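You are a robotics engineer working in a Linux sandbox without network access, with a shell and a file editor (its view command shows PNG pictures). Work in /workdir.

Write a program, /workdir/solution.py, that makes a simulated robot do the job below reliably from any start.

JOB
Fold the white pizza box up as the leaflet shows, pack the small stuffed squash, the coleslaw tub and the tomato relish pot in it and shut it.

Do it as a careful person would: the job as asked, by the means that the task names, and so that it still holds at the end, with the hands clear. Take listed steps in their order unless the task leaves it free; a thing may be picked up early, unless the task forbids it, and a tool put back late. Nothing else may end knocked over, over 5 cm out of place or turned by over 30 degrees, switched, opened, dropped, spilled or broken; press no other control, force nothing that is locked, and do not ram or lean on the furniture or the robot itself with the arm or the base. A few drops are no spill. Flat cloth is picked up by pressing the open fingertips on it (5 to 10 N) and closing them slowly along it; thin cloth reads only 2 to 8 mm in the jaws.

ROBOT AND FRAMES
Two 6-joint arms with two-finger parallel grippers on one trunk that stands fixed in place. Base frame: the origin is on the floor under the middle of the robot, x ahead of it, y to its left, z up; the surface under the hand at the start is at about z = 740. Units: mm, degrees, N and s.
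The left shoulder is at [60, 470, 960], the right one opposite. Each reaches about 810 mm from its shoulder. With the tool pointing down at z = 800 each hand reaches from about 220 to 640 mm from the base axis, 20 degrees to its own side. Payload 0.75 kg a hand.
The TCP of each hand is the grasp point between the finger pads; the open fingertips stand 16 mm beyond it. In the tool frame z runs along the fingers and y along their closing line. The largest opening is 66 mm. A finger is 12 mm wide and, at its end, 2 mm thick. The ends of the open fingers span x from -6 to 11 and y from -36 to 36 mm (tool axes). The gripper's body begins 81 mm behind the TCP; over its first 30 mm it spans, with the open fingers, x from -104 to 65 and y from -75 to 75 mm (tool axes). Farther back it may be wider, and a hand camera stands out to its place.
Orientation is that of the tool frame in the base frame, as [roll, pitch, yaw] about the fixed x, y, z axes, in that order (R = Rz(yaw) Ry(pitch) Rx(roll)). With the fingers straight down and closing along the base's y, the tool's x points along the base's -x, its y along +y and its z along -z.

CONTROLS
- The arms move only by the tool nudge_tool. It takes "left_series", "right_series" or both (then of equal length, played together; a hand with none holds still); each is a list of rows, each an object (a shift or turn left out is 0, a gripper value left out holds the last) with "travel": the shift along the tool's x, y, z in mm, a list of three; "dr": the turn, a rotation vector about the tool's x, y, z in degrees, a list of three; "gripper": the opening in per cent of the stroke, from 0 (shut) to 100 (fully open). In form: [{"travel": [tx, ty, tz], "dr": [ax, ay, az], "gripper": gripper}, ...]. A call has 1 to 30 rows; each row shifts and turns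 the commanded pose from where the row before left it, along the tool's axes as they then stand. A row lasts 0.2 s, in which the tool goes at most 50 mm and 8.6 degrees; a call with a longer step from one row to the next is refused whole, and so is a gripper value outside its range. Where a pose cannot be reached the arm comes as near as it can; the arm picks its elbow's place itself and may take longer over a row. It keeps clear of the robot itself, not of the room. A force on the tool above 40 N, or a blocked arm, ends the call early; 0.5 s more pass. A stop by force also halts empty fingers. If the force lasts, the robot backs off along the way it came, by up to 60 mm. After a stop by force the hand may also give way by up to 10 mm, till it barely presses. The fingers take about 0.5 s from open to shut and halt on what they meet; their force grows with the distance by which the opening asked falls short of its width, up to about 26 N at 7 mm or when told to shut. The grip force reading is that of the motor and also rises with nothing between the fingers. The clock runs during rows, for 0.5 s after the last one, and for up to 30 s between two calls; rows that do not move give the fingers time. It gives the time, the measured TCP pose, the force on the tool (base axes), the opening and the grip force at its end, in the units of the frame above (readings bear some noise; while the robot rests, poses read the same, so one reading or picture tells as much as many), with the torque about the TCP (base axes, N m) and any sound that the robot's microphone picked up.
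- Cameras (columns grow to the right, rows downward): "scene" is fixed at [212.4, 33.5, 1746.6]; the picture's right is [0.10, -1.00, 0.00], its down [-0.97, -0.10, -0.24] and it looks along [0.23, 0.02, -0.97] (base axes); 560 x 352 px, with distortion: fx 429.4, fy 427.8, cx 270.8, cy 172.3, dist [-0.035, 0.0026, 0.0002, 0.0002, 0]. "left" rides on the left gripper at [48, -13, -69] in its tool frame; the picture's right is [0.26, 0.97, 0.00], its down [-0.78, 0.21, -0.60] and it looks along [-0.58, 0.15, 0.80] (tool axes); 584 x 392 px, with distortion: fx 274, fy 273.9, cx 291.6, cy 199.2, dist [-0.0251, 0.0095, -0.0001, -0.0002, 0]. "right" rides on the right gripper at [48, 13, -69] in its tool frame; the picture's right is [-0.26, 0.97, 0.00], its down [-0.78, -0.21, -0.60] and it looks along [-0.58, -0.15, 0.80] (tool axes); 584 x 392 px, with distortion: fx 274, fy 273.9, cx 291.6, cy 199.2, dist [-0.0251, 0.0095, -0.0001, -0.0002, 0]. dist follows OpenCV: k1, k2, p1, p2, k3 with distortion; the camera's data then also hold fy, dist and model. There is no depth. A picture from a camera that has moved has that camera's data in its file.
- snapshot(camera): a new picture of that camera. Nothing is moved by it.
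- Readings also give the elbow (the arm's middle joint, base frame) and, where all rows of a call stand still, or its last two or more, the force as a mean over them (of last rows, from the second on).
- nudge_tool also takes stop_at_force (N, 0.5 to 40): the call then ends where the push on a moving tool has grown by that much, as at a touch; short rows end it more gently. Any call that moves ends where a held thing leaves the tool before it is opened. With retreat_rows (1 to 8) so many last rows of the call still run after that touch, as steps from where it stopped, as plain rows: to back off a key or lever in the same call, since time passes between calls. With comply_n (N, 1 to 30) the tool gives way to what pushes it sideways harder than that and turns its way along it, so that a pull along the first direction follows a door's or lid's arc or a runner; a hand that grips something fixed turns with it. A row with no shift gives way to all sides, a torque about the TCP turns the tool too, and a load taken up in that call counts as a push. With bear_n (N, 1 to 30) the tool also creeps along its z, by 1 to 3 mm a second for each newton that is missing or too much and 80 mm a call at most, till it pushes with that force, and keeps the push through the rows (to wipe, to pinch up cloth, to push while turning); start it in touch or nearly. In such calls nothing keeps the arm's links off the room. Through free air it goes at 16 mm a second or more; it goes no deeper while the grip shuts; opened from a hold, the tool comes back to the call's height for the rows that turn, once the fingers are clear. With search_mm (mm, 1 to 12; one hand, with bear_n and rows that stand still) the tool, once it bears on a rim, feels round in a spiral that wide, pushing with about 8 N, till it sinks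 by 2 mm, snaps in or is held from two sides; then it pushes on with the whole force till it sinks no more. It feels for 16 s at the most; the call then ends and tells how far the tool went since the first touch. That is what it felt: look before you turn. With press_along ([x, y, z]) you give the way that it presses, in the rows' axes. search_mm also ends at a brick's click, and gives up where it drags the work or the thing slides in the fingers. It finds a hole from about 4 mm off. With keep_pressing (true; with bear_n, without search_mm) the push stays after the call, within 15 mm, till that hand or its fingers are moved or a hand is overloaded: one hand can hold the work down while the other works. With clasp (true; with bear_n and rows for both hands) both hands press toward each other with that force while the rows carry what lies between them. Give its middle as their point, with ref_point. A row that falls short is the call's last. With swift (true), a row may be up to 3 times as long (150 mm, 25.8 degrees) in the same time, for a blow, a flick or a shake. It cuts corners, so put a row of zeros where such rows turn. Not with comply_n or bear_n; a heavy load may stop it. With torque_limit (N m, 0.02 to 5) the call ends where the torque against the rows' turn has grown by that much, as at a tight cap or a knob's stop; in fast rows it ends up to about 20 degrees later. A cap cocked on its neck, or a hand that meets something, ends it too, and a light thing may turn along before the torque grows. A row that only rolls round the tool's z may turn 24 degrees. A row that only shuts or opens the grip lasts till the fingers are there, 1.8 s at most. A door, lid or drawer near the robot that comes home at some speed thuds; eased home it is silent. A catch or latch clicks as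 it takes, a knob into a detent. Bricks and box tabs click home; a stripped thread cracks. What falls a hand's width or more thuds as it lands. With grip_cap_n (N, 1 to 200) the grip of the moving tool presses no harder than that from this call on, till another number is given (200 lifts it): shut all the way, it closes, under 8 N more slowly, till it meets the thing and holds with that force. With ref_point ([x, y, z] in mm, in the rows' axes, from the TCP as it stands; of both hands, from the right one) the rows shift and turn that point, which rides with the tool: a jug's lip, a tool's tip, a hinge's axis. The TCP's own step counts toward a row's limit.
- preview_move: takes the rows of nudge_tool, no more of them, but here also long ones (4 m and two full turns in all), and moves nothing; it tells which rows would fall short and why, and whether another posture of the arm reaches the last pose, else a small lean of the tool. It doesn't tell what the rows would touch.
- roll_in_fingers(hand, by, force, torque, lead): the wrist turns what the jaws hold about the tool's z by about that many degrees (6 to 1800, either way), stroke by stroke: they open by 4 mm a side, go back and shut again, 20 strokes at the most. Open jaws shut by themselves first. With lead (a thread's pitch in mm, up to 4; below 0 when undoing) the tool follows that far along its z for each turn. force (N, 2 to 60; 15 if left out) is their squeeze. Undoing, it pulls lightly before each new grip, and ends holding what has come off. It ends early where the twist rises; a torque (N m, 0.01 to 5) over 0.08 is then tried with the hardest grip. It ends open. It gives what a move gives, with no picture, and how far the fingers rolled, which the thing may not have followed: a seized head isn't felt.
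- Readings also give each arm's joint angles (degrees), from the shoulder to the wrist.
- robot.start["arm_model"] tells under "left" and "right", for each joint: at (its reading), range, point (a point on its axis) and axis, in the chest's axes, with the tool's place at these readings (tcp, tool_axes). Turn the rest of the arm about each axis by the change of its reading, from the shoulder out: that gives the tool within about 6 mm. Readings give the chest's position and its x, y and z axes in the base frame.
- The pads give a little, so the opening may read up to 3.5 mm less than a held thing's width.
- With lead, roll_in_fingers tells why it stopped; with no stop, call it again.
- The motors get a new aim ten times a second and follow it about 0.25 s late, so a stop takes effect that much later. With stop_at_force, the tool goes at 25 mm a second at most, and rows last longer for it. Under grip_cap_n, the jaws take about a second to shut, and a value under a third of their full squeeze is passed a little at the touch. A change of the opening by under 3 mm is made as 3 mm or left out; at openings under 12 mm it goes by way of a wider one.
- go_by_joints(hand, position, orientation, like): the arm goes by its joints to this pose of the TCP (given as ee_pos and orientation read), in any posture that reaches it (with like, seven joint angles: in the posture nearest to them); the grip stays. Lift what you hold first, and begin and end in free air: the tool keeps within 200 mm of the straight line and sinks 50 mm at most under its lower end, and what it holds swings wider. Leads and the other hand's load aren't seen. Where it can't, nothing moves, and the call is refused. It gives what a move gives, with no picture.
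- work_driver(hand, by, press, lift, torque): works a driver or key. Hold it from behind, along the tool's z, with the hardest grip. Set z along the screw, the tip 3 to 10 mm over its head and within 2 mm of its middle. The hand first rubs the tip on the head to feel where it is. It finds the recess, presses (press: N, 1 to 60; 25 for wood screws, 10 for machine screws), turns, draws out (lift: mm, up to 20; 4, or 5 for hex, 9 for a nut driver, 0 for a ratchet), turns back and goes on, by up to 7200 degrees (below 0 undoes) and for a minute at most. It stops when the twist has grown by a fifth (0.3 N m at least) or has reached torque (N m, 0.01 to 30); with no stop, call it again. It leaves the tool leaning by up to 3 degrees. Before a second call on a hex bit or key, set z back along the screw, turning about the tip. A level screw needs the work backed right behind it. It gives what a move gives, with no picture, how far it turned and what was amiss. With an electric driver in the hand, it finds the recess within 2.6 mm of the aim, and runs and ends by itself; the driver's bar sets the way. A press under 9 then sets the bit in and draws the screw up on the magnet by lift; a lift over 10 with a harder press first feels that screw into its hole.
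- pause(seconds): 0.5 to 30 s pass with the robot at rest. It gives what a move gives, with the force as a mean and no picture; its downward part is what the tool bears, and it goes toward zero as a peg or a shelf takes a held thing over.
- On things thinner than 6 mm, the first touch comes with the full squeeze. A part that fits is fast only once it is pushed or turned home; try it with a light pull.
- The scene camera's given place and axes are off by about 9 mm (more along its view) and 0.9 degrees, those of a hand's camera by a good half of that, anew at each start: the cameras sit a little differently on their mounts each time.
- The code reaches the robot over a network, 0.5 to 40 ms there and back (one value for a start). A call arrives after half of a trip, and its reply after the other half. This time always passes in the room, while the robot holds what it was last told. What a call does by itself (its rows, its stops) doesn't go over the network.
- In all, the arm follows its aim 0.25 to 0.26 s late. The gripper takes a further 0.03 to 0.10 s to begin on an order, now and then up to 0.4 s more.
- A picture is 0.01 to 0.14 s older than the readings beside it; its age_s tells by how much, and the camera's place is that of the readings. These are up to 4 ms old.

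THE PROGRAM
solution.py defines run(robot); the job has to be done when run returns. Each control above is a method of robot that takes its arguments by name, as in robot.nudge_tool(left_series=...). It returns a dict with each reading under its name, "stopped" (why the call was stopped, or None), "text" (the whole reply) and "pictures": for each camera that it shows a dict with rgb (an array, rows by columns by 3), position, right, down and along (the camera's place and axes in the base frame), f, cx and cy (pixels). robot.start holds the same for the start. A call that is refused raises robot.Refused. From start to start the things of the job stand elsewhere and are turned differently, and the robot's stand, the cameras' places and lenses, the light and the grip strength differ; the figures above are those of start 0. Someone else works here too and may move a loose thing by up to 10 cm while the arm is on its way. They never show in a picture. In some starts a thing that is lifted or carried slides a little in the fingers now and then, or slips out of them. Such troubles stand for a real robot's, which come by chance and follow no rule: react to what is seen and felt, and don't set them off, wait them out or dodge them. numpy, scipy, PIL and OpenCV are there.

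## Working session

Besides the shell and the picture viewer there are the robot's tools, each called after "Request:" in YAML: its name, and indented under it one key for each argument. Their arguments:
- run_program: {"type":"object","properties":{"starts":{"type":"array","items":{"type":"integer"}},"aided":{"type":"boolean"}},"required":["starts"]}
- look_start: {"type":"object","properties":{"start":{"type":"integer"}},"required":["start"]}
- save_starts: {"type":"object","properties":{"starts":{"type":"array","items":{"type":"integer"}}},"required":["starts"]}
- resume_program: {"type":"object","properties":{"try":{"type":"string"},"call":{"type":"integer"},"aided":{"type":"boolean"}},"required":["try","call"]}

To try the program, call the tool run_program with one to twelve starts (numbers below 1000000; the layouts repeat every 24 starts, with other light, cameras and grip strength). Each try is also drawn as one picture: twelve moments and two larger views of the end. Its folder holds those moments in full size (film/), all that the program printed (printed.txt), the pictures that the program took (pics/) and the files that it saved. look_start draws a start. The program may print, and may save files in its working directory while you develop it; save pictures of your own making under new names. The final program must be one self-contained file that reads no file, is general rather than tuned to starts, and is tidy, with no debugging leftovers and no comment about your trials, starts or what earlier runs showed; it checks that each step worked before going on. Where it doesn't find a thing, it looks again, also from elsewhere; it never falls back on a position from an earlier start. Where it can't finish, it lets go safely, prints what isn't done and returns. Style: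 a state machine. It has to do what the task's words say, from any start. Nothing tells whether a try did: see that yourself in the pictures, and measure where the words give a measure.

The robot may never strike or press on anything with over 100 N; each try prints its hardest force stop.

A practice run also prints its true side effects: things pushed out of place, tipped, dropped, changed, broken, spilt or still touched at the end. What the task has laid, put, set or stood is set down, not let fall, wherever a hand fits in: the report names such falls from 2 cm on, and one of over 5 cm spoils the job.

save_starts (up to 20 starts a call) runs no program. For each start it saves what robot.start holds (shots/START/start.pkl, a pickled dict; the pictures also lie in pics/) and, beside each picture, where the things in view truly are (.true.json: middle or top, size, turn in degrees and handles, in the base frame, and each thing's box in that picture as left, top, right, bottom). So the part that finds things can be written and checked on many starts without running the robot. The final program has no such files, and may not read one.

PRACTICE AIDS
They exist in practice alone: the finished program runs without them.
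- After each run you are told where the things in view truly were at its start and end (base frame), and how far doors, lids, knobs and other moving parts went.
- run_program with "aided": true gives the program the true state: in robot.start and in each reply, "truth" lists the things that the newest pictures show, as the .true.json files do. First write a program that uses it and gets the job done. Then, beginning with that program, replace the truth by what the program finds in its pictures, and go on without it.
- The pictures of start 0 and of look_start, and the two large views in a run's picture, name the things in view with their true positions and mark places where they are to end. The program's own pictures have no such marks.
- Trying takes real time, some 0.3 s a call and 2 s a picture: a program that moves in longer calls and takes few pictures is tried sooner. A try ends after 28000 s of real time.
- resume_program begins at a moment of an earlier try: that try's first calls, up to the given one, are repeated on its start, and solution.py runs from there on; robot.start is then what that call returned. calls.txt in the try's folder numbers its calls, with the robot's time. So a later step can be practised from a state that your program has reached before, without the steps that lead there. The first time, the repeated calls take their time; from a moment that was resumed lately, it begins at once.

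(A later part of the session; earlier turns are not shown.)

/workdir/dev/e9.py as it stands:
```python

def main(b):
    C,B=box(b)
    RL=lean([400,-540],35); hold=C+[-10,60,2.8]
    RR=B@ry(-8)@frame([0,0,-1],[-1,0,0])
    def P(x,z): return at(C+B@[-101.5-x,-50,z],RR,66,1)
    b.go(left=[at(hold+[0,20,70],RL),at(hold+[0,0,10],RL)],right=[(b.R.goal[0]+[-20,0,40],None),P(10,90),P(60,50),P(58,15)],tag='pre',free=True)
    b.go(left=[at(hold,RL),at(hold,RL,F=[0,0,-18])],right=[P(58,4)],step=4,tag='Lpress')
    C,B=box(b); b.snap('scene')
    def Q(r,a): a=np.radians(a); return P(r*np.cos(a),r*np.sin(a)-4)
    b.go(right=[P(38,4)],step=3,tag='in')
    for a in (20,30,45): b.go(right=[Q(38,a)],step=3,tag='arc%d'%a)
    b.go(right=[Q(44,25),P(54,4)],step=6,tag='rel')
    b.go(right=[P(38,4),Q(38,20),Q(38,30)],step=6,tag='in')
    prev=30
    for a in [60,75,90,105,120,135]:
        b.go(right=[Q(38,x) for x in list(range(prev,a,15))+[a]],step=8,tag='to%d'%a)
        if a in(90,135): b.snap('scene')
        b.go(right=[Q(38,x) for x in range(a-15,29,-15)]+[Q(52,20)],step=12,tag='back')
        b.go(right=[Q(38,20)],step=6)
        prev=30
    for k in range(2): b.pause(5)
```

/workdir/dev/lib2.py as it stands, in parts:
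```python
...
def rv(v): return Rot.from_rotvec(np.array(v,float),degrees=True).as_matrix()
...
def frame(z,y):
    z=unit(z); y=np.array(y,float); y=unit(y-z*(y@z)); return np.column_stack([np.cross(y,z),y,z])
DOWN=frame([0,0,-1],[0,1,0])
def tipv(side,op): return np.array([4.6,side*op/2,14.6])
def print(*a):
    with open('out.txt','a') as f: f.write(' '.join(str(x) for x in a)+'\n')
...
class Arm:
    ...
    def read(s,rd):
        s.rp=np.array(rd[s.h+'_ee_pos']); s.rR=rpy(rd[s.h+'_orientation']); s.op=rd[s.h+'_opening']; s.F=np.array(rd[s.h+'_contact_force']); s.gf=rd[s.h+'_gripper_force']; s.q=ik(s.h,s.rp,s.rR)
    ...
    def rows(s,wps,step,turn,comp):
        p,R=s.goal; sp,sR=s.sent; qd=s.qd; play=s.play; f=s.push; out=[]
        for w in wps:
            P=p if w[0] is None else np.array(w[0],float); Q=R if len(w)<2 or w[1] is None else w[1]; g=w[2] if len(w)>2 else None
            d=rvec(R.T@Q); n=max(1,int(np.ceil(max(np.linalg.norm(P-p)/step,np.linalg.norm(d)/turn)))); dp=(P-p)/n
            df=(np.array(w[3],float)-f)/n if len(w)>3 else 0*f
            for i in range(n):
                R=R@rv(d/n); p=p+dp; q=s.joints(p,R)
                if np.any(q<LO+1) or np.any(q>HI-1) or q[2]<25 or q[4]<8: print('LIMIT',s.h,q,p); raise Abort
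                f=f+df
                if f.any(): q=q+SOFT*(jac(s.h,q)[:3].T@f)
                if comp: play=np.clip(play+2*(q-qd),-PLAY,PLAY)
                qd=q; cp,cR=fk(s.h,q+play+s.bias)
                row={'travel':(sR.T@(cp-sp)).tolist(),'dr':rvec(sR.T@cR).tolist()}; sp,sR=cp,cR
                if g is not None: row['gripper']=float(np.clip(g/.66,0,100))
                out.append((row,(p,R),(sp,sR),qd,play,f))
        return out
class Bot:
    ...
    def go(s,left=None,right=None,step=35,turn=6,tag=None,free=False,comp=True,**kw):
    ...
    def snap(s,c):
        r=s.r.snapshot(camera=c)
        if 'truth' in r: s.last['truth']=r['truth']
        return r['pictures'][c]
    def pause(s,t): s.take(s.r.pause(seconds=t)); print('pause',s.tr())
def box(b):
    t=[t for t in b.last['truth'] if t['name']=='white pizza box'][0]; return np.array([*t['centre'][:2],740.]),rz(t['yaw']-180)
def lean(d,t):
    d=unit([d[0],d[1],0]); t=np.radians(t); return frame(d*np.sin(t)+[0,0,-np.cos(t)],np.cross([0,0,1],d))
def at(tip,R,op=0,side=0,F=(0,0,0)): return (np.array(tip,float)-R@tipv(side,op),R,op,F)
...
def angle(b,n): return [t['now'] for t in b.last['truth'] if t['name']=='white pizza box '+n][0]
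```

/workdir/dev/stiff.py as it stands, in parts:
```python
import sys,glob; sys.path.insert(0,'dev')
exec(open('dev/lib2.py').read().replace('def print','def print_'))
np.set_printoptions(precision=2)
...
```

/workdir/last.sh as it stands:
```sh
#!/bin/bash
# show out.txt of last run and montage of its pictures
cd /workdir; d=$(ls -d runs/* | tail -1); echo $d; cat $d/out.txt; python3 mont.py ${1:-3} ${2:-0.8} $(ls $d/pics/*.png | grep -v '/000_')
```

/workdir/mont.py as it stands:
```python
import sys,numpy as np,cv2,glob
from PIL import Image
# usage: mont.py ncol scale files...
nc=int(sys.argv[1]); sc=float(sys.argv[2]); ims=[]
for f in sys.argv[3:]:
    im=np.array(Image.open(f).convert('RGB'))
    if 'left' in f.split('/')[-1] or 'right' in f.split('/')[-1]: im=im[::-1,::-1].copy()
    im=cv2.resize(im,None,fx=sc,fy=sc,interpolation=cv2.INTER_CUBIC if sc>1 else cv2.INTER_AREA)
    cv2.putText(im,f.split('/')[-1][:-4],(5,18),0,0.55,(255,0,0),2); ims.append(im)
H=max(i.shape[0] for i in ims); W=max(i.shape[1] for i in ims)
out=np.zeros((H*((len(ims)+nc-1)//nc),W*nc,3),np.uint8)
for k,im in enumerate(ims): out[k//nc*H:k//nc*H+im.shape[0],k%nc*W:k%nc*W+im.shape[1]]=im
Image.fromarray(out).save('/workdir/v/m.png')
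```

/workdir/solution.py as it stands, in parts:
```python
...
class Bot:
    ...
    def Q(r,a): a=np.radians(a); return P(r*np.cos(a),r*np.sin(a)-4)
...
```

Request:
resume_program:
  try: "runs/016_start12"
  call: 29
  aided: true

```text
start 12: the program crashed; ended at 66 s after 2 calls; force stops 0; side effects: none; picture: runs/018_start12/film.png
truly, at the start (base frame, mm): white pizza box middle [422.0, -164.0, 741.0], turned -180.0 degrees; small stuffed squash middle [593.0, 152.0, 768.0], turned -86.0 degrees; white pizza box inside top [422.0, -165.0, 743.0], turned -180.0 degrees; coleslaw tub middle [473.0, 145.0, 769.0], turned -86.0 degrees; tomato relish pot middle [396.0, 140.0, 765.0], turned -86.0 degrees; cherry cheese board middle [518.0, 147.0, 745.0], turned -86.0 degrees; white pizza box right side middle [296.0, -164.0, 741.0], turned to -0.0 degrees (shut 90.0, open 0.0); white pizza box back wall middle [422.0, -275.0, 741.0], turned to -0.0 degrees (shut 90.0, open 0.0); white pizza box front wall middle [422.0, -53.0, 741.0], turned to -0.0 degrees (shut 90.0, open 0.0); white pizza box right back ear middle [296.0, -275.0, 741.0], turned to 0.0 degrees (shut 90.0, open 0.0); white pizza box right front ear middle [296.0, -52.0, 741.0], turned to -0.0 degrees (shut 90.0, open 0.0); white pizza box wall top middle [421.0, -25.0, 741.0], turned to -0.0 degrees (shut 90.0, open 0.0); white pizza box left side middle [548.0, -163.0, 741.0], turned to 0.0 degrees (shut 90.0, open 0.0); white pizza box inner wall middle [421.0, 3.0, 741.0], turned to -0.0 degrees (shut 90.0, open 0.0); white pizza box left back ear middle [548.0, -274.0, 741.0], turned to 0.0 degrees (shut 90.0, open 0.0); white pizza box left front ear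 middle [548.0, -51.0, 741.0], turned to -0.0 degrees (shut 90.0, open 0.0)
truly, at the end (base frame, mm): white pizza box middle [475.0, -158.0, 741.0], turned 177.0 degrees; small stuffed squash middle [593.0, 152.0, 768.0], turned -86.0 degrees; white pizza box inside top [475.0, -160.0, 743.0], turned 177.0 degrees; coleslaw tub middle [473.0, 145.0, 769.0], turned -86.0 degrees; tomato relish pot middle [396.0, 140.0, 765.0], turned -86.0 degrees; white pizza box right side middle [349.0, -152.0, 746.0], turned to 11.0 degrees (shut 90.0, open 0.0); white pizza box front wall middle [481.0, -47.0, 742.0], turned to 0.1 degrees (shut 90.0, open 0.0); white pizza box right back ear middle [343.0, -262.0, 746.0], turned to 0.2 degrees (shut 90.0, open 0.0); white pizza box wall top middle [482.0, -19.0, 742.0], turned to -0.0 degrees (shut 90.0, open 0.0); white pizza box inner wall middle [484.0, 8.0, 742.0], turned to 0.0 degrees (shut 90.0, open 0.0); white pizza box right front ear middle [355.0, -39.0, 746.0], turned to 0.0 degrees (shut 90.0, open 0.0); white pizza box back wall middle [469.0, -270.0, 742.0], turned to 0.0 degrees (shut 90.0, open 0.0); white pizza box left front ear middle [607.0, -53.0, 742.0], turned to 0.1 degrees (shut 90.0, open 0.0); white pizza box left side middle [601.0, -165.0, 742.0], turned to 0.3 degrees (shut 90.0, open 0.0); white pizza box right lid wing middle [347.0, -372.0, 742.0], turned to 0.4 degrees (shut 90.0, open 0.0); white pizza box lid middle [463.0, -375.0, 742.0], turned to -0.0 degrees (shut 90.0, open 0.0)
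truly, parts that move: white pizza box right side turns from 90 (shut) to 0 (open) degrees: -0 at the start, -0 to 11 on the way, 11 at the end; white pizza box back wall turns from 90 (shut) to 0 (open) degrees: -0 at the start, -0 to -0 on the way, 0 at the end; white pizza box front wall turns from 90 (shut) to 0 (open) degrees: -0 at the start, -0 to 0.1 on the way, 0.1 at the end; white pizza box right back ear turns from 90 (shut) to 0 (open) degrees: 0 at the start, 0 to 0.2 on the way, 0.2 at the end; white pizza box right front ear turns from 90 (shut) to 0 (open) degrees: -0 at the start, -0 to -0 on the way, 0 at the end; white pizza box wall top turns from 90 (shut) to 0 (open) degrees: -0 at the start, -0 to -0 on the way, -0 at the end; white pizza box left side turns from 90 (shut) to 0 (open) degrees: 0 at the start, 0 to 0.3 on the way, 0.3 at the end; white pizza box inner wall turns from 90 (shut) to 0 (open) degrees: -0 at the start, -0 to -0 on the way, 0 at the end
Traceback (most recent call last):
  File "solution.py", line 108, in run
    try: main(Bot(robot))
         ~~~~^^^^^^^^^^^^
  File "solution.py", line 118, in main
    b.go(left=[at(hold,RL),at(hold,RL,F=[0,0,-18])],right=[P(58,4)],step=4,tag='Lpress')
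    ~~~~^^^^^^^^^^^^^^^^^^^^^^^^^^^^^^^^^^^^^^^^^^^^^^^^^^^^^^^^^^^^^^^^^^^^^^^^^^^^^^^^
  File "solution.py", line 79, in go
    s.take(s.r.nudge_tool(**{h+'_series':[x[0] for x in v[i:i+30]] for h,v in ser.items()},**kw))
           ~~~~~~~~~~~~~~^^^^^^^^^^^^^^^^^^^^^^^^^^^^^^^^^^^^^^^^^^^^^^^^^^^^^^^^^^^^^^^^^^^^^^^
Refused: row 4 steps farther than a row can; nothing moved
```

```bash
cd /workdir; ./last.sh 2 1.2
```

```text
runs/018_start12
pre l e [-3.   3.  -6.2] tips [462.  -94.8 746.5] F [-3.4  5.1  1.2] op 0.0 18.2 right side=11 box[475.0, -158.0, 741.0],177.0,0
pre r e [-1.2 -0.5 -2.6] tips [ 311.8 -200.2  752.6] [ 377.1 -203.4  761.5] F [0.9 0.1 1.9] op 65.9 0.0 right side=11 box[475.0, -158.0, 741.0],177.0,0ls: cannot access 'runs/018_start12/pics/*.png': No such file or directory
Traceback (most recent call last):
  File "/workdir/mont.py", line 10, in <module>
    H=max(i.shape[0] for i in ims); W=max(i.shape[1] for i in ims)
ValueError: max() iterable argument is empty
```

```bash
cd /workdir && python3 - <<'EOF'
s=open('dev/lib2.py').read()
s=s.replace("np.linalg.norm(d)/turn))));","np.linalg.norm(d)/turn,np.linalg.norm(w[3]-f)/6 if len(w)>3 else 0))));")
open('dev/lib2.py','w').write(s)
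s=open('dev/e9.py').read()
s=s.replace("F=[0,0,-18]","F=[0,0,-14]")
open('dev/e9.py','w').write(s)
EOF
cat dev/lib2.py dev/e9.py > solution.py
```

```text
(no output)
```

Request:
resume_program:
  try: "runs/016_start12"
  call: 29
  aided: true

```text
start 12: the program ran to its end; ended at 121 s after 31 calls; force stops 0; side effects: supper box is still touched; picture: runs/019_start12/film.png
truly, at the start (base frame, mm): white pizza box middle [422.0, -164.0, 741.0], turned -180.0 degrees; small stuffed squash middle [593.0, 152.0, 768.0], turned -86.0 degrees; white pizza box inside top [422.0, -165.0, 743.0], turned -180.0 degrees; coleslaw tub middle [473.0, 145.0, 769.0], turned -86.0 degrees; tomato relish pot middle [396.0, 140.0, 765.0], turned -86.0 degrees; cherry cheese board middle [518.0, 147.0, 745.0], turned -86.0 degrees; white pizza box right side middle [296.0, -164.0, 741.0], turned to -0.0 degrees (shut 90.0, open 0.0); white pizza box back wall middle [422.0, -275.0, 741.0], turned to -0.0 degrees (shut 90.0, open 0.0); white pizza box front wall middle [422.0, -53.0, 741.0], turned to -0.0 degrees (shut 90.0, open 0.0); white pizza box right back ear middle [296.0, -275.0, 741.0], turned to 0.0 degrees (shut 90.0, open 0.0); white pizza box right front ear middle [296.0, -52.0, 741.0], turned to -0.0 degrees (shut 90.0, open 0.0); white pizza box wall top middle [421.0, -25.0, 741.0], turned to -0.0 degrees (shut 90.0, open 0.0); white pizza box left side middle [548.0, -163.0, 741.0], turned to 0.0 degrees (shut 90.0, open 0.0); white pizza box inner wall middle [421.0, 3.0, 741.0], turned to -0.0 degrees (shut 90.0, open 0.0); white pizza box left back ear middle [548.0, -274.0, 741.0], turned to 0.0 degrees (shut 90.0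, open 0.0); white pizza box left front ear middle [548.0, -51.0, 741.0], turned to -0.0 degrees (shut 90.0, open 0.0)
truly, at the end (base frame, mm): white pizza box middle [486.0, -150.0, 741.0], turned -178.0 degrees; small stuffed squash middle [593.0, 152.0, 768.0], turned -86.0 degrees; white pizza box inside top [486.0, -152.0, 743.0], turned -178.0 degrees; coleslaw tub middle [473.0, 145.0, 769.0], turned -86.0 degrees; tomato relish pot middle [396.0, 140.0, 765.0], turned -86.0 degrees; white pizza box right side middle [361.0, -155.0, 749.0], turned to 18.7 degrees (shut 90.0, open 0.0); white pizza box front wall middle [482.0, -39.0, 742.0], turned to 0.1 degrees (shut 90.0, open 0.0); white pizza box right back ear middle [366.0, -265.0, 749.0], turned to 0.2 degrees (shut 90.0, open 0.0); white pizza box wall top middle [481.0, -11.0, 742.0], turned to -0.0 degrees (shut 90.0, open 0.0); white pizza box inner wall middle [480.0, 17.0, 742.0], turned to -0.0 degrees (shut 90.0, open 0.0); white pizza box right front ear middle [357.0, -42.0, 749.0], turned to 0.0 degrees (shut 90.0, open 0.0); white pizza box back wall middle [491.0, -261.0, 741.0], turned to 0.0 degrees (shut 90.0, open 0.0); white pizza box left front ear middle [608.0, -33.0, 742.0], turned to 0.1 degrees (shut 90.0, open 0.0); white pizza box left side middle [612.0, -145.0, 742.0], turned to 0.3 degrees (shut 90.0, open 0.0); white pizza box right lid wing middle [379.0, -375.0, 742.0], turned to 0.4 degrees (shut 90.0, open 0.0); white pizza box lid middle [495.0, -367.0, 742.0], turned to -0.0 degrees (shut 90.0, open 0.0)
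truly, parts that move: white pizza box right side turns from 90 (shut) to 0 (open) degrees: -0 at the start, -0 to 42.2 on the way, 18.7 at the end; white pizza box back wall turns from 90 (shut) to 0 (open) degrees: -0 at the start, -0 to -0 on the way, 0 at the end; white pizza box front wall turns from 90 (shut) to 0 (open) degrees: -0 at the start, -0 to 0.2 on the way, 0.1 at the end; white pizza box right back ear turns from 90 (shut) to 0 (open) degrees: 0 at the start, 0 to 0.2 on the way, 0.2 at the end; white pizza box right front ear turns from 90 (shut) to 0 (open) degrees: -0 at the start, -0 to -0 on the way, 0 at the end; white pizza box wall top turns from 90 (shut) to 0 (open) degrees: -0 at the start, -0 to -0 on the way, -0 at the end; white pizza box left side turns from 90 (shut) to 0 (open) degrees: 0 at the start, 0 to 0.3 on the way, 0.3 at the end; white pizza box inner wall turns from 90 (shut) to 0 (open) degrees: -0 at the start, -0 to -0 on the way, -0 at the end
```

```bash
cd /workdir; ./last.sh 2 1.2
```

```text
runs/019_start12
pre l e [-3.1  2.3 -6.3] tips [461.8 -95.5 746.4] F [-2.   3.   0.9] op 0.0 18.2 right side=11 box[475.0, -158.0, 741.0],177.0,0
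pre r e [-1.6 -1.2 -3.5] tips [ 311.4 -200.9  751.8] [ 376.6 -204.1  760.4] F [ 0.2 -0.7  1.9] op 65.9 0.0 right side=11 box[475.0, -158.0, 741.0],177.0,0
Lpress l e [ 0.7  0.5 -0.4] tips [465.8 -97.5 742.4] F [ 6.4 -9.9 14.2] op 0.0 18.1 right side=11 box[474.0, -158.0, 741.0],177.0,0
Lpress r e [ 0.2 -1.9 -0.1] tips [ 313.3 -201.4  744. ] [ 378.4 -205.1  753.1] F [ 0.1 -0.3  1.8] op 65.9 0.1 right side=11 box[474.0, -158.0, 741.0],177.0,0
in r e [-8.2  2.  -1.5] tips [ 323.7 -199.2  743. ] [ 389.  -201.6  751.3] F [-9.1 -4.6  3. ] op 65.9 0.5 right side=10 box[474.0, -157.0, 741.0],177.0,0
arc20 r e [-9.5  2.  -4.3] tips [ 324.6 -199.6  745.4] [ 390.  -201.9  753.2] F [-5.8 -1.3 -1.6] op 65.9 0.5 right side=13 box[475.0, -157.0, 741.0],177.0,0
arc30 r e [-8.3  1.6 -3.5] tips [ 328.6 -200.1  752.1] [ 394.  -202.2  760.2] F [-5.9 -1.2 -2.9] op 65.9 0.4 right side=21 box[476.0, -156.0, 741.0],178.0,0
arc45 r e [-9.5  1.2 -4.6] tips [ 333.4 -200.8  759. ] [ 398.8 -202.9  766.8] F [-6.5 -1.7 -3. ] op 65.9 0.5 right side=30 box[477.0, -155.0, 741.0],178.0,0
rel r e [1.7 1.  1.4] tips [ 317.9 -198.6  745.3] [ 383.  -202.3  754.8] F [0.4 1.5 0.8] op 65.9 0.0 right side=15 box[478.0, -155.0, 741.0],179.0,0
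in r e [-5.4  1.2 -3.5] tips [ 331.5 -200.2  752.1] [ 396.9 -202.9  760.3] F [-3.2 -2.2 -4.4] op 65.9 0.0 right side=24 box[478.0, -155.0, 741.0],179.0,0
to60 r e [-9.9  1.5 -5.2] tips [ 340.8 -200.9  764.6] [ 406.2 -203.1  772.1] F [-6.5 -3.  -4.3] op 65.9 0.2 right side=41 box[479.0, -154.0, 741.0],179.0,0
back r e [1.2 0.7 0.4] tips [ 322.5 -199.3  754.2] [ 387.6 -202.9  763.3] F [ 2.7  2.2 -2.4] op 65.9 0.0 right side=17 box[479.0, -154.0, 741.0],179.0,0
to75 r e [-8.9  1.3 -3.2] tips [ 351.  -201.6  770.2] [ 416.4 -203.8  778.2] F [-9.3 -5.4 -1.2] op 65.9 0.6 right side=42 box[486.0, -150.0, 741.0],-178.0,0
back r e [2.9 1.1 1.7] tips [ 324.2 -199.1  755.5] [ 389.4 -202.3  764.6] F [ 2.9  3.4 -3. ] op 65.9 0.0 right side=18 box[486.0, -150.0, 741.0],-178.0,0
to90 r e [ 1.8 -0.3  0.5] tips [ 371.8 -202.7  774.7] [ 437.  -206.6  783.6] F [-3.4 -3.   0.1] op 65.9 0.1 right side=18 box[486.0, -150.0, 741.0],-178.0,0
back r e [1.6 1.  2.1] tips [ 323.  -199.1  755.7] [ 388.1 -202.4  765.2] F [ 3.   3.9 -2.4] op 65.9 0.1 right side=18 box[486.0, -150.0, 741.0],-178.0,0
to105 r e [0.8 0.7 0.1] tips [ 380.6 -202.4  773. ] [ 445.8 -205.9  781.9] F [-3.8 -2.2  0.9] op 65.9 0.0 right side=18 box[486.0, -150.0, 741.0],-178.0,0
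back r e [2.5 0.7 1.5] tips [ 323.8 -199.4  755.3] [ 389.  -202.9  764.5] F [ 3.3  3.  -2. ] op 65.9 0.1 right side=18 box[486.0, -150.0, 741.0],-178.0,0
to120 r e [0.7 0.5 0.2] tips [ 389.6 -203.2  769.3] [ 454.8 -206.5  778.2] F [-3.3 -2.   0.7] op 65.9 0.0 right side=19 box[486.0, -150.0, 741.0],-178.0,0
back r e [2.7 1.6 0.3] tips [ 324.  -198.6  754.1] [ 389.2 -201.8  763.2] F [ 3.5  2.9 -1.7] op 65.9 0.1 right side=19 box[486.0, -150.0, 741.0],-178.0,0
to135 r e [0.8 1.3 0.2] tips [ 397.6 -202.7  763.2] [ 462.8 -206.2  772.1] F [-3.3 -2.   1.2] op 65.9 0.0 right side=19 box[486.0, -150.0, 741.0],-178.0,0
back r e [1.9 0.9 0.7] tips [ 323.1 -199.2  754.6] [ 388.3 -202.7  763.5] F [ 3.2  2.1 -1.7] op 65.9 0.0 right side=19 box[486.0, -150.0, 741.0],-178.0,0
pause right side=19 box[486.0, -150.0, 741.0],-178.0,0
pause right side=19 box[486.0, -150.0, 741.0],-178.0,0
```

```bash
cd /workdir && tail -3 runs/019_start12/calls.txt; cat > dev/e10.py <<'EOF'
Z=np.array([0,0,1.])
def main(b):
    b.snap('scene')
    b.go(left=[(b.L.goal[0]+[0,0,60],None),([330,150,900],DOWN)],right=[(b.R.goal[0]+[-10,0,50],None)],tag='up',free=True)
    b.go(right=[(b.R.goal[0]+[0,0,-5],None)],free=True)
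    C,B=box(b); out=B@[-1,0,0]; ax=np.cross(out,Z); cr=C+B@[-101.5,0,1.4]; a=angle(b,'right side'); d=48.6
    R0=frame(-Z,out)   # finger +1 is the outer one
    def E(ph,r=d): t=np.radians(ph); return cr+r*(out*np.cos(t)+Z*np.sin(t))
    tilt=22; R=rv(-ax*tilt)@R0; dep=(E(a)[2]-744)/R[2,2]*-1
    print('depth',dep)
    def W(ph,w,op,gap=0):
        return (E(ph)+R@[0,gap,dep]-R@tipv(1,w),R,op)
    b.go(right=[(W(a,45,45,8)[0]+Z*40,R,45),W(a,45,45,8)],free=True,tag='over')
    def wid(ph): m=np.radians(90-tilt-ph); return dep*np.tan(m)+2.8/np.cos(m)
    b.go(right=[W(a,45,45,0),W(a,wid(a),0),(None,None,0),(None,None,0),(None,None,0)],step=3,grip_cap_n=14,tag='shut')
    for ph in [30,45,60,90-tilt]:
        b.go(right=[W(ph,wid(ph),0)],step=3,tag='pinch%d'%ph)
    R=R0
    for top in [90,105,120,135]:
        if top>90:
            C,B=box(b); out=B@[-1,0,0]; ax=np.cross(out,Z); cr=C+B@[-101.5,0,1.4]; R=frame(-Z,out); a=max(65,angle(b,'right side')); r=20
        else: a=90-tilt; r=d-dep
        def P(ph,op): Q=rv(ax*(ph-90))@R; return (E(ph,r)-Q@tipv(0,0),Q,op)
        b.go(right=([P(a,66),P(a,0),P(a,0),P(a,0)] if top>90 else [])+[P(x,0) for x in np.arange(a,top,6)]+[P(top,0)],tag='to%d'%top,grip_cap_n=200)
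        if top==135: b.snap('scene')
        b.go(right=[P(x,0) for x in np.arange(top,top-30,-6)]+[P(top-30,66),P(65,66)],tag='open')
        b.go(right=[(b.R.goal[0]+out*15,None)],tag='free')
    b.snap('scene'); b.pause(10)
EOF
cat dev/lib2.py dev/e10.py > solution.py
```

```text
58 109.6 s nudge_tool
59 115.1 s pause
60 120.6 s pause
```

Request:
resume_program:
  try: "runs/019_start12"
  call: 45
  aided: true

```text
start 12: the program ran to its end; ended at 122 s after 18 calls; force stops 0; side effects: none; picture: runs/020_start12/film.png
truly, at the start (base frame, mm): white pizza box middle [422.0, -164.0, 741.0], turned -180.0 degrees; small stuffed squash middle [593.0, 152.0, 768.0], turned -86.0 degrees; white pizza box inside top [422.0, -165.0, 743.0], turned -180.0 degrees; coleslaw tub middle [473.0, 145.0, 769.0], turned -86.0 degrees; tomato relish pot middle [396.0, 140.0, 765.0], turned -86.0 degrees; cherry cheese board middle [518.0, 147.0, 745.0], turned -86.0 degrees; white pizza box right side middle [296.0, -164.0, 741.0], turned to -0.0 degrees (shut 90.0, open 0.0); white pizza box back wall middle [422.0, -275.0, 741.0], turned to -0.0 degrees (shut 90.0, open 0.0); white pizza box front wall middle [422.0, -53.0, 741.0], turned to -0.0 degrees (shut 90.0, open 0.0); white pizza box right back ear middle [296.0, -275.0, 741.0], turned to 0.0 degrees (shut 90.0, open 0.0); white pizza box right front ear middle [296.0, -52.0, 741.0], turned to -0.0 degrees (shut 90.0, open 0.0); white pizza box wall top middle [421.0, -25.0, 741.0], turned to -0.0 degrees (shut 90.0, open 0.0); white pizza box left side middle [548.0, -163.0, 741.0], turned to 0.0 degrees (shut 90.0, open 0.0); white pizza box inner wall middle [421.0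, 3.0, 741.0], turned to -0.0 degrees (shut 90.0, open 0.0); white pizza box left back ear middle [548.0, -274.0, 741.0], turned to 0.0 degrees (shut 90.0, open 0.0); white pizza box left front ear middle [548.0, -51.0, 741.0], turned to -0.0 degrees (shut 90.0, open 0.0)
truly, at the end (base frame, mm): white pizza box middle [513.0, -140.0, 741.0], turned 179.0 degrees; small stuffed squash middle [593.0, 152.0, 768.0], turned -86.0 degrees; white pizza box inside top [513.0, -142.0, 743.0], turned 179.0 degrees; coleslaw tub middle [473.0, 145.0, 769.0], turned -86.0 degrees; tomato relish pot middle [396.0, 140.0, 765.0], turned -86.0 degrees; white pizza box right side middle [399.0, -139.0, 763.0], turned to 59.8 degrees (shut 90.0, open 0.0); white pizza box right back ear middle [397.0, -250.0, 763.0], turned to 0.2 degrees (shut 90.0, open 0.0); white pizza box right front ear middle [400.0, -27.0, 763.0], turned to 0.0 degrees (shut 90.0, open 0.0); white pizza box back wall middle [511.0, -252.0, 742.0], turned to 0.0 degrees (shut 90.0, open 0.0); white pizza box front wall middle [514.0, -29.0, 742.0], turned to 0.5 degrees (shut 90.0, open 0.0); white pizza box wall top middle [514.0, -1.0, 742.0], turned to -0.0 degrees (shut 90.0, open 0.0); white pizza box inner wall middle [515.0, 26.0, 742.0], turned to 0.0 degrees (shut 90.0, open 0.0); white pizza box right lid wing middle [394.0, -359.0, 742.0], turned to 0.4 degrees (shut 90.0, open 0.0); cherry cheese board middle [518.0, 147.0, 745.0], turned -86.0 degrees; white pizza box lid middle [510.0, -358.0, 742.0], turned to -0.0 degrees (shut 90.0, open 0.0); white pizza box left side middle [639.0, -142.0, 742.0], turned to 1.0 degrees (shut 90.0, open 0.0)
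truly, parts that move: white pizza box right side turns from 90 (shut) to 0 (open) degrees: -0 at the start, -0 to 117.9 on the way, 59.8 at the end; white pizza box back wall turns from 90 (shut) to 0 (open) degrees: -0 at the start, -0.7 to 0.1 on the way, 0 at the end; white pizza box front wall turns from 90 (shut) to 0 (open) degrees: -0 at the start, -0 to 0.5 on the way, 0.5 at the end; white pizza box right back ear turns from 90 (shut) to 0 (open) degrees: 0 at the start, 0 to 0.2 on the way, 0.2 at the end; white pizza box right front ear turns from 90 (shut) to 0 (open) degrees: -0 at the start, -0 to -0 on the way, 0 at the end; white pizza box wall top turns from 90 (shut) to 0 (open) degrees: -0 at the start, -0 to -0 on the way, -0 at the end; white pizza box left side turns from 90 (shut) to 0 (open) degrees: 0 at the start, 0 to 1.3 on the way, 1 at the end; white pizza box inner wall turns from 90 (shut) to 0 (open) degrees: -0 at the start, -0 to -0 on the way, 0 at the end
```

```bash
cd /workdir; ./last.sh 2 1.2
```

```text
runs/020_start12
up l e [ -6.9   3.1 -20.4] tips [317.8 154.1 865.3] F [ 3.3 -4.  -2.2] op 0.0 18.2 right side=18 box[480.0, -143.0, 741.0],-177.0,0
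up r e [-1.2 -0.3 -5. ] tips [ 360.4 -203.6  820.2] [ 425.6 -207.   828.6] F [ 1.  -0.2 -1.8] op 65.9 0.0 right side=18 box[480.0, -143.0, 741.0],-177.0,0
depth 13.56740303202541
over r e [-0.1 -1.1  2.2] tips [ 330.1 -151.6  743.2] [ 371.7 -150.   760. ] F [-0.6  0.4  1.1] op 44.9 0.1 right side=18 box[480.0, -143.0, 741.0],-177.0,0
shut r e [5.3 0.3 0.3] tips [ 344.9 -150.2  745.1] [ 360.  -149.3  751.4] F [2.6 1.8 5. ] op 16.4 12.3 right side=17 box[489.0, -144.0, 741.0],-178.0,0
pinch30 r e [4.5 0.2 1.7] tips [ 348.  -149.9  755.5] [ 357.7 -149.4  759.5] F [ 1.7  2.8 -1.3] op 10.5 13.0 right side=30 box[487.0, -143.0, 741.0],-178.0,0
pinch45 r e [ 1.6  0.1 -0.7] tips [ 351.  -149.8  762.5] [ 359.3 -149.3  765.9] F [-0.1  0.1 -2.5] op 9.0 13.1 right side=35 box[488.0, -143.0, 743.0],-178.0,1
pinch60 r e [ 1.3  1.1 -1.3] tips [ 358.9 -148.4  768.9] [ 366.9 -147.9  772.1] F [-0.5 -1.2 -2.7] op 8.6 11.6 right side=35 left side=1 box[495.0, -142.0, 746.0],-178.0,2
pinch68 r e [ 1.7  0.4 -0.6] tips [ 364.7 -148.7  772.2] [ 372.3 -148.3  775.3] F [-1.   0.2 -2. ] op 8.2 13.9 right side=36 left side=1 box[500.0, -143.0, 748.0],-178.0,3
to90 r e [2.8 0.2 0.3] tips [ 379.  -148.3  776.7] [ 384.1 -148.   776.7] F [-2.3 -3.1  1.4] op 5.1 23.0 right side=72 left side=1 box[495.0, -141.0, 742.0],-178.0,0
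open r e [ 1.7 -0.2 -0.6] tips [ 335.9 -151.   758.6] [ 395.4 -147.7  786.7] F [ 0.5  0.  -2. ] op 65.9 0.0 right side=36 left side=1 box[490.0, -143.0, 742.0],-178.0,0
free r e [ 0.9 -0.5 -1.2] tips [ 320.1 -152.1  757.9] [ 379.6 -148.8  786.1] F [ 2.2  2.9 -2.8] op 65.9 0.0 right side=36 left side=1 box[490.0, -143.0, 742.0],-178.0,0
to105 r e [16.8 -2.6 12.6] tips [ 408.6 -148.7  773.7] [ 413.2 -148.7  772.6] F [ 0.1 -5.6 16.4] op 4.7 22.9 right side=90 left side=1 box[513.0, -144.0, 741.0],180.0,0
open r e [ 1.1  0.6 -1.7] tips [ 351.2 -147.2  744.1] [ 411.1 -145.3  771.5] F [ 2.   3.3 -2.2] op 65.9 0.0 right side=44 left side=1 box[510.0, -144.0, 741.0],180.0,0
free r e [ 1.8  1.5 -1.5] tips [ 337.1 -147.1  744.2] [ 396.8 -144.7  772. ] F [ 1.8  3.8 -3.2] op 65.9 0.1 right side=44 left side=1 box[510.0, -144.0, 741.0],180.0,0
to120 r e [3.1 0.7 0.1] tips [ 421.7 -143.3  758.8] F [-6.8 -4.9  1.7] op 2.0 22.8 right side=118 left side=1 box[513.0, -141.0, 742.0],179.0,0
open r e [ 0.9  1.9 -1.7] tips [ 371.  -141.9  744. ] [ 430.8 -142.3  771.6] F [ 2.7  4.5 -2.7] op 65.9 0.1 right side=60 left side=1 box[513.0, -140.0, 741.0],179.0,0
free r e [ 1.3  1.6 -1.8] tips [ 356.6 -142.4  743.8] [ 416.2 -142.4  771.7] F [ 1.5  4.6 -2.5] op 65.9 0.0 right side=60 left side=1 box[513.0, -140.0, 741.0],179.0,0
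LIMIT right [ 35.2  69.3  35.   18.3 105.2 -55.7] [ 431.4 -134.   769.7]
```

```bash
cd /workdir; tail -2 runs/020_start12/calls.txt; cat > dev/e11.py <<'EOF'
Z=np.array([0,0,1.])
def main(b):
    b.snap('scene')
    C,B=box(b); out=B@[-1,0,0]; ax=np.cross(out,Z); cr=C+B@[-101.5,-15,1.4]; d=48.6
    R=frame(-Z,out); RL=lean([440,-540],38); hold=C+[-15,70,2.8]
    def E(ph,r=d): t=np.radians(ph); return cr+r*(out*np.cos(t)+Z*np.sin(t))
    b.go(left=[at(hold+[0,20,70],RL),at(hold+[0,0,10],RL)],right=[at(E(60)+out*8-Z*12,R,66,1)],tag='pre',free=True)
    b.go(left=[at(hold,RL),at(hold,RL,F=[0,0,-22])],step=4,tag='Lpress')
    def P(ph,rest):
        t=np.radians(ph); n=-out*np.sin(t)+Z*np.cos(t); M=8*max(0,ph-max(rest,.55*(ph-10)))
        if ph<=90: return at(E(ph)-Z*12+out*1.4,R,66,1,n*M/d)
        return at(E(ph,37)-n*1.4,R,66,1,n*M/37)
    b.go(right=[P(x,60) for x in(60,70,80,90)],step=5,tag='90')
    b.go(right=[P(x,60) for x in(100,110,118)],step=5,tag='118')
    b.pause(20)
    b.go(right=[P(x,60) for x in(110,100,90,75,60,50)],step=8,tag='back')
    a=angle(b,'right side')
    b.go(right=[P(x,a) for x in(70,80,90,100,110,120,130,140)],step=5,tag='140')
    b.go(right=[P(x,a) for x in(150,160)],step=5,tag='160')
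    b.go(right=[P(x,a) for x in(170,180)],step=5,tag='180')
    b.snap('scene')
    b.go(right=[P(x,90) for x in(165,150,135,120,105,90,75,65)],step=8,tag='back')
    b.pause(10)
    # reverse bend with the inner finger
    b.go(right=[at(cr+out*14+Z*25,R,66,-1)],step=8,tag='rev')
    b.go(right=[at(cr+out*30+Z*12,R,66,-1,out*3-Z*6)],step=5,tag='rev')
    b.go(right=[at(cr+out*14+Z*25,R,66,-1),at(cr-out*25+Z*25,R,66,-1)],step=8,tag='rev back')
EOF
cat dev/lib2.py dev/e11.py > solution.py
```

```text
62 121.7 s nudge_tool
63 122.4 s nudge_tool
```

Request:
resume_program:
  try: "runs/020_start12"
  call: 63
  aided: true

```text
start 12: the program ran to its end; ended at 126 s after 2 calls; force stops 0; side effects: supper box right side is still touched; picture: runs/021_start12/film.png
truly, at the start (base frame, mm): white pizza box middle [422.0, -164.0, 741.0], turned -180.0 degrees; small stuffed squash middle [593.0, 152.0, 768.0], turned -86.0 degrees; white pizza box inside top [422.0, -165.0, 743.0], turned -180.0 degrees; coleslaw tub middle [473.0, 145.0, 769.0], turned -86.0 degrees; tomato relish pot middle [396.0, 140.0, 765.0], turned -86.0 degrees; cherry cheese board middle [518.0, 147.0, 745.0], turned -86.0 degrees; white pizza box right side middle [296.0, -164.0, 741.0], turned to -0.0 degrees (shut 90.0, open 0.0); white pizza box back wall middle [422.0, -275.0, 741.0], turned to -0.0 degrees (shut 90.0, open 0.0); white pizza box front wall middle [422.0, -53.0, 741.0], turned to -0.0 degrees (shut 90.0, open 0.0); white pizza box right back ear middle [296.0, -275.0, 741.0], turned to 0.0 degrees (shut 90.0, open 0.0); white pizza box right front ear middle [296.0, -52.0, 741.0], turned to -0.0 degrees (shut 90.0, open 0.0); white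 pizza box wall top middle [421.0, -25.0, 741.0], turned to -0.0 degrees (shut 90.0, open 0.0); white pizza box left side middle [548.0, -163.0, 741.0], turned to 0.0 degrees (shut 90.0, open 0.0); white pizza box inner wall middle [421.0, 3.0, 741.0], turned to -0.0 degrees (shut 90.0, open 0.0); white pizza box left back ear middle [548.0, -274.0, 741.0], turned to 0.0 degrees (shut 90.0, open 0.0); white pizza box left front ear middle [548.0, -51.0, 741.0], turned to -0.0 degrees (shut 90.0, open 0.0)
truly, at the end (base frame, mm): white pizza box middle [526.0, -149.0, 741.0], turned -179.0 degrees; small stuffed squash middle [593.0, 152.0, 768.0], turned -86.0 degrees; white pizza box inside top [526.0, -150.0, 743.0], turned -179.0 degrees; coleslaw tub middle [473.0, 145.0, 769.0], turned -86.0 degrees; tomato relish pot middle [396.0, 140.0, 765.0], turned -86.0 degrees; white pizza box right side middle [413.0, -150.0, 763.0], turned to 60.7 degrees (shut 90.0, open 0.0); white pizza box right back ear middle [415.0, -261.0, 763.0], turned to 0.2 degrees (shut 90.0, open 0.0); white pizza box front wall middle [525.0, -37.0, 742.0], turned to 0.4 degrees (shut 90.0, open 0.0); white pizza box wall top middle [524.0, -9.0, 742.0], turned to -0.0 degrees (shut 90.0, open 0.0); white pizza box back wall middle [528.0, -260.0, 741.0], turned to 0.0 degrees (shut 90.0, open 0.0); white pizza box inner wall middle [524.0, 18.0, 742.0], turned to 0.0 degrees (shut 90.0, open 0.0); white pizza box right front ear middle [411.0, -38.0, 763.0], turned to 0.0 degrees (shut 90.0, open 0.0); white pizza box left front ear middle [651.0, -34.0, 742.0], turned to 0.4 degrees (shut 90.0, open 0.0); white pizza box left side middle [652.0, -147.0, 742.0], turned to 0.7 degrees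 (shut 90.0, open 0.0); white pizza box right lid wing middle [414.0, -371.0, 742.0], turned to 0.4 degrees (shut 90.0, open 0.0); white pizza box lid middle [530.0, -366.0, 741.0], turned to -0.0 degrees (shut 90.0, open 0.0)
truly, parts that move: white pizza box right side turns from 90 (shut) to 0 (open) degrees: -0 at the start, -0 to 117.9 on the way, 60.7 at the end; white pizza box back wall turns from 90 (shut) to 0 (open) degrees: -0 at the start, -0.7 to 0.1 on the way, 0 at the end; white pizza box front wall turns from 90 (shut) to 0 (open) degrees: -0 at the start, -0 to 0.5 on the way, 0.4 at the end; white pizza box right back ear turns from 90 (shut) to 0 (open) degrees: 0 at the start, 0 to 0.2 on the way, 0.2 at the end; white pizza box right front ear turns from 90 (shut) to 0 (open) degrees: -0 at the start, -0 to -0 on the way, 0 at the end; white pizza box wall top turns from 90 (shut) to 0 (open) degrees: -0 at the start, -0 to -0 on the way, -0 at the end; white pizza box left side turns from 90 (shut) to 0 (open) degrees: 0 at the start, 0 to 1.3 on the way, 0.7 at the end; white pizza box inner wall turns from 90 (shut) to 0 (open) degrees: -0 at the start, -0 to -0 on the way, 0 at the end
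```

```bash
cd /workdir; ./last.sh 2 1.2
```

```text
runs/021_start12
STOP None ['left hand out of reach, approached as far as the arm can: row 13 (row 13: the arm would meet the other arm; short by 7.0 mm and 0.0 degrees)']
```

```bash
cd /workdir && cat > dev/e12.py <<'EOF'
Z=np.array([0,0,1.])
def main(b):
    b.snap('scene'); d=48.6
    C,B=box(b); out=B@[-1,0,0]; ax=np.cross(out,Z); cr=C+B@[-101.5,0,1.4]; R=frame(-Z,out)
    def E(ph,r=d): t=np.radians(ph); return cr+r*(out*np.cos(t)+Z*np.sin(t))
    def P(ph,op,r=20): Q=rv(ax*(ph-90))@R; return (E(ph,r)-Q@tipv(0,0),Q,op)
    b.go(right=[P(65,66),P(65,0),P(65,0),P(65,0),P(80,0)],tag='pinch')
    cr=cr+[-60,-20,0]
    b.go(right=[P(80,0)]+[P(x,0) for x in range(84,121,6)],step=20,tag='to120')
    b.pause(20)
    b.go(right=[P(x,0) for x in range(114,64,-6)]+[P(65,40),P(65,40)],tag='open')
    b.go(right=[P(65,0),P(65,0)]+[P(x,0) for x in range(69,136,6)],tag='to135')
    b.go(right=[P(x,0) for x in range(129,68,-6)]+[P(70,40),P(70,40),P(70,40,100)],tag='open',free=True)
    C,B=box(b); out=B@[-1,0,0]; ax=np.cross(out,Z); cr=C+B@[-101.5,0,1.4]; a=angle(b,'right side')
    Q=rv(ax*35)@frame(-Z,out); L=12; loc=np.array([4.6,-(2.08+.434*L),14.6-L])
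    def W(ph,V,up=0):
        t=np.radians(ph); H=min(.45*V,max(0,(8*(ph-a)+V*d*np.cos(t))/(d*max(np.sin(t),.3))))
        return (E(ph)+Z*(1+up)-Q@loc,Q,0,-Z*V-out*H)
    b.go(right=[W(a,0,50),W(a,0,8)],free=True,tag='over')
    b.go(right=[W(a,0),W(a,12)],step=3,tag='load')
    for ph in (80,100,120,140,160,175):
        b.go(right=[W(x,12+(ph>130)*4) for x in np.linspace(max(a,ph-20),ph,4)[1:]],step=4,tag='roll%d'%ph)
    b.go(right=[W(180,24)],step=4,tag='flat'); b.snap('scene')
    b.go(right=[W(x,8) for x in (160,140,120)]+[W(100,3),W(90,0,5),W(80,0,30)],step=8,tag='back')
    b.pause(10)
EOF
cat dev/lib2.py dev/e12.py > solution.py
```

```text
(no output)
```

Request:
resume_program:
  try: "runs/020_start12"
  call: 63
  aided: true

```text
start 12: the program ran to its end; ended at 192 s after 19 calls; force stops 0; side effects: none; picture: runs/022_start12/film.png
truly, at the start (base frame, mm): white pizza box middle [422.0, -164.0, 741.0], turned -180.0 degrees; small stuffed squash middle [593.0, 152.0, 768.0], turned -86.0 degrees; white pizza box inside top [422.0, -165.0, 743.0], turned -180.0 degrees; coleslaw tub middle [473.0, 145.0, 769.0], turned -86.0 degrees; tomato relish pot middle [396.0, 140.0, 765.0], turned -86.0 degrees; cherry cheese board middle [518.0, 147.0, 745.0], turned -86.0 degrees; white pizza box right side middle [296.0, -164.0, 741.0], turned to -0.0 degrees (shut 90.0, open 0.0); white pizza box back wall middle [422.0, -275.0, 741.0], turned to -0.0 degrees (shut 90.0, open 0.0); white pizza box front wall middle [422.0, -53.0, 741.0], turned to -0.0 degrees (shut 90.0, open 0.0); white pizza box right back ear middle [296.0, -275.0, 741.0], turned to 0.0 degrees (shut 90.0, open 0.0); white pizza box right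 front ear middle [296.0, -52.0, 741.0], turned to -0.0 degrees (shut 90.0, open 0.0); white pizza box wall top middle [421.0, -25.0, 741.0], turned to -0.0 degrees (shut 90.0, open 0.0); white pizza box left side middle [548.0, -163.0, 741.0], turned to 0.0 degrees (shut 90.0, open 0.0); white pizza box inner wall middle [421.0, 3.0, 741.0], turned to -0.0 degrees (shut 90.0, open 0.0); white pizza box left back ear middle [548.0, -274.0, 741.0], turned to 0.0 degrees (shut 90.0, open 0.0); white pizza box left front ear middle [548.0, -51.0, 741.0], turned to -0.0 degrees (shut 90.0, open 0.0)
truly, at the end (base frame, mm): white pizza box middle [542.0, -174.0, 741.0], turned 174.0 degrees; small stuffed squash middle [593.0, 152.0, 768.0], turned -86.0 degrees; coleslaw tub middle [473.0, 145.0, 769.0], turned -86.0 degrees; tomato relish pot middle [396.0, 140.0, 765.0], turned -86.0 degrees; white pizza box right side middle [419.0, -162.0, 753.0], turned to 26.8 degrees (shut 90.0, open 0.0); white pizza box right front ear middle [430.0, -50.0, 752.0], turned to -0.3 degrees (shut 90.0, open 0.0); white pizza box right back ear middle [408.0, -272.0, 753.0], turned to 0.1 degrees (shut 90.0, open 0.0); cherry cheese board middle [518.0, 147.0, 745.0], turned -86.0 degrees; white pizza box front wall middle [553.0, -64.0, 742.0], turned to 0.2 degrees (shut 90.0, open 0.0); white pizza box back wall middle [530.0, -285.0, 741.0], turned to 0.0 degrees (shut 90.0, open 0.0); white pizza box right lid wing middle [404.0, -382.0, 742.0], turned to 0.3 degrees (shut 90.0, open 0.0); white pizza box wall top middle [556.0, -36.0, 742.0], turned to 0.0 degrees (shut 90.0, open 0.0); white pizza box inner wall middle [559.0, -9.0, 742.0], turned to 0.0 degrees (shut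 90.0, open 0.0); white pizza box lid middle [519.0, -391.0, 741.0], turned to -0.0 degrees (shut 90.0, open 0.0); white pizza box left side middle [667.0, -187.0, 742.0], turned to 0.7 degrees (shut 90.0, open 0.0); white pizza box left front ear middle [678.0, -75.0, 742.0], turned to -0.0 degrees (shut 90.0, open 0.0)
truly, parts that move: white pizza box right side turns from 90 (shut) to 0 (open) degrees: -0 at the start, -0 to 132.7 on the way, 26.8 at the end; white pizza box back wall turns from 90 (shut) to 0 (open) degrees: -0 at the start, -0.9 to -0 on the way, 0 at the end; white pizza box front wall turns from 90 (shut) to 0 (open) degrees: -0 at the start, -0 to 0.8 on the way, 0.2 at the end; white pizza box right back ear turns from 90 (shut) to 0 (open) degrees: 0 at the start, 0 to 0.2 on the way, 0.1 at the end; white pizza box right front ear turns from 90 (shut) to 0 (open) degrees: -0 at the start, -1 to -0 on the way, -0.3 at the end; white pizza box wall top turns from 90 (shut) to 0 (open) degrees: -0 at the start, -0 to -0 on the way, 0 at the end; white pizza box left side turns from 90 (shut) to 0 (open) degrees: 0 at the start, 0 to 1 on the way, 0.7 at the end; white pizza box inner wall turns from 90 (shut) to 0 (open) degrees: -0 at the start, -0 to -0 on the way, 0 at the end
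```

```bash
cd /workdir; ./last.sh 2 1.2
```

```text
runs/022_start12
pinch r e [-0.3 -0.4  4.2] tips [ 407.9 -138.5  765.3] F [-3.3 -2.6  0.9] op 2.0 23.1 right side=79 left side=1 box[513.0, -139.0, 742.0],179.0,0
to120 r e [ 0.5 -0.2  4.3] tips [ 362.1 -158.5  763. ] F [-4.1 -3.3  1.2] op 2.0 22.9 right side=118 box[452.0, -156.0, 743.0],179.0,1
pause right side=118 box[452.0, -155.0, 743.0],179.0,1
open r e [ 0.  -0.2  5. ] tips [ 325.  -157.8  756. ] [ 361.3 -158.6  773.1] F [ 1.4  4.  -2.3] op 40.2 0.0 right side=68 box[454.0, -162.0, 742.0],178.0,0
to135 r e [0.3 0.1 4.1] tips [ 366.1 -158.3  759.5] F [-6.3 -3.5  2.1] op 2.0 22.9 right side=133 right front ear=-1 box[450.0, -154.0, 743.0],180.0,1
open r e [ 0.5 -1.9  4.6] tips [ 299.1 -159.2  833. ] [ 336.8 -159.6  847. ] F [ 2.3  3.3 -1.4] op 40.2 0.0 right side=73 right front ear=-1 box[453.0, -160.0, 742.0],178.0,0
over r e [-1.4  0.7 -2.6] tips [ 322.9 -154.8  788.7] F [ 0.1 -0.5  1. ] op 0.0 17.7 right side=73 right front ear=-1 box[453.0, -160.0, 742.0],178.0,0
load r e [ 0.2 -3.8 -4.4] tips [ 324.6 -159.3  778.9] F [-2.   0.7  8.1] op 0.0 18.7 right side=71 right front ear=-1 box[454.0, -160.0, 741.0],178.0,0
roll80 r e [ 1.2 -4.8 -6.1] tips [ 331.4 -160.6  778.6] F [-5.7 -4.   2.6] op 0.0 18.5 right side=69 right front ear=-1 box[461.0, -163.0, 741.0],177.0,0
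roll100 r e [-1.3 -4.7 -5.7] tips [ 345.8 -161.1  779.1] F [-5.8 -3.9  3.4] op 0.0 18.0 right side=68 right front ear=-1 box[475.0, -167.0, 741.0],175.0,0
roll120 r e [-2.5 -3.1 -6.5] tips [ 360.3 -160.1  772.5] F [-5.5 -3.4  4. ] op 0.0 18.0 right side=53 right front ear=-1 box[500.0, -175.0, 741.0],171.0,0
roll140 r e [ -9.8  -1.3 -10. ] tips [ 366.  -158.9  758.2] F [-6.8 -5.3  4.7] op 0.0 17.7 right side=29 right front ear=-1 box[519.0, -176.0, 742.0],171.0,0
roll160 r e [ -9.2  -2.5 -11.2] tips [ 375.  -160.4  742.4] F [-7.  -3.7  3.4] op 0.0 17.6 right side=10 box[534.0, -174.0, 742.0],173.0,0
roll175 r e [-11.1  -2.2  -3.1] tips [ 375.7 -160.3  738.2] F [-15.2 -10.1  18.9] op 0.0 18.0 right side=5 box[536.0, -174.0, 742.0],173.0,0
flat r e [-11.2  -2.3   1. ] tips [ 375.8 -160.4  738.1] F [-4.5 -5.  31.8] op 0.0 18.1 right side=5 box[536.0, -174.0, 742.0],173.0,0
back r e [-0.2 -0.8 -1.3] tips [ 330.1 -156.5  813.3] F [ 4.9  3.3 -2. ] op 0.0 18.6 right side=27 box[542.0, -174.0, 741.0],174.0,0
pause right side=27 box[542.0, -174.0, 741.0],174.0,0
```

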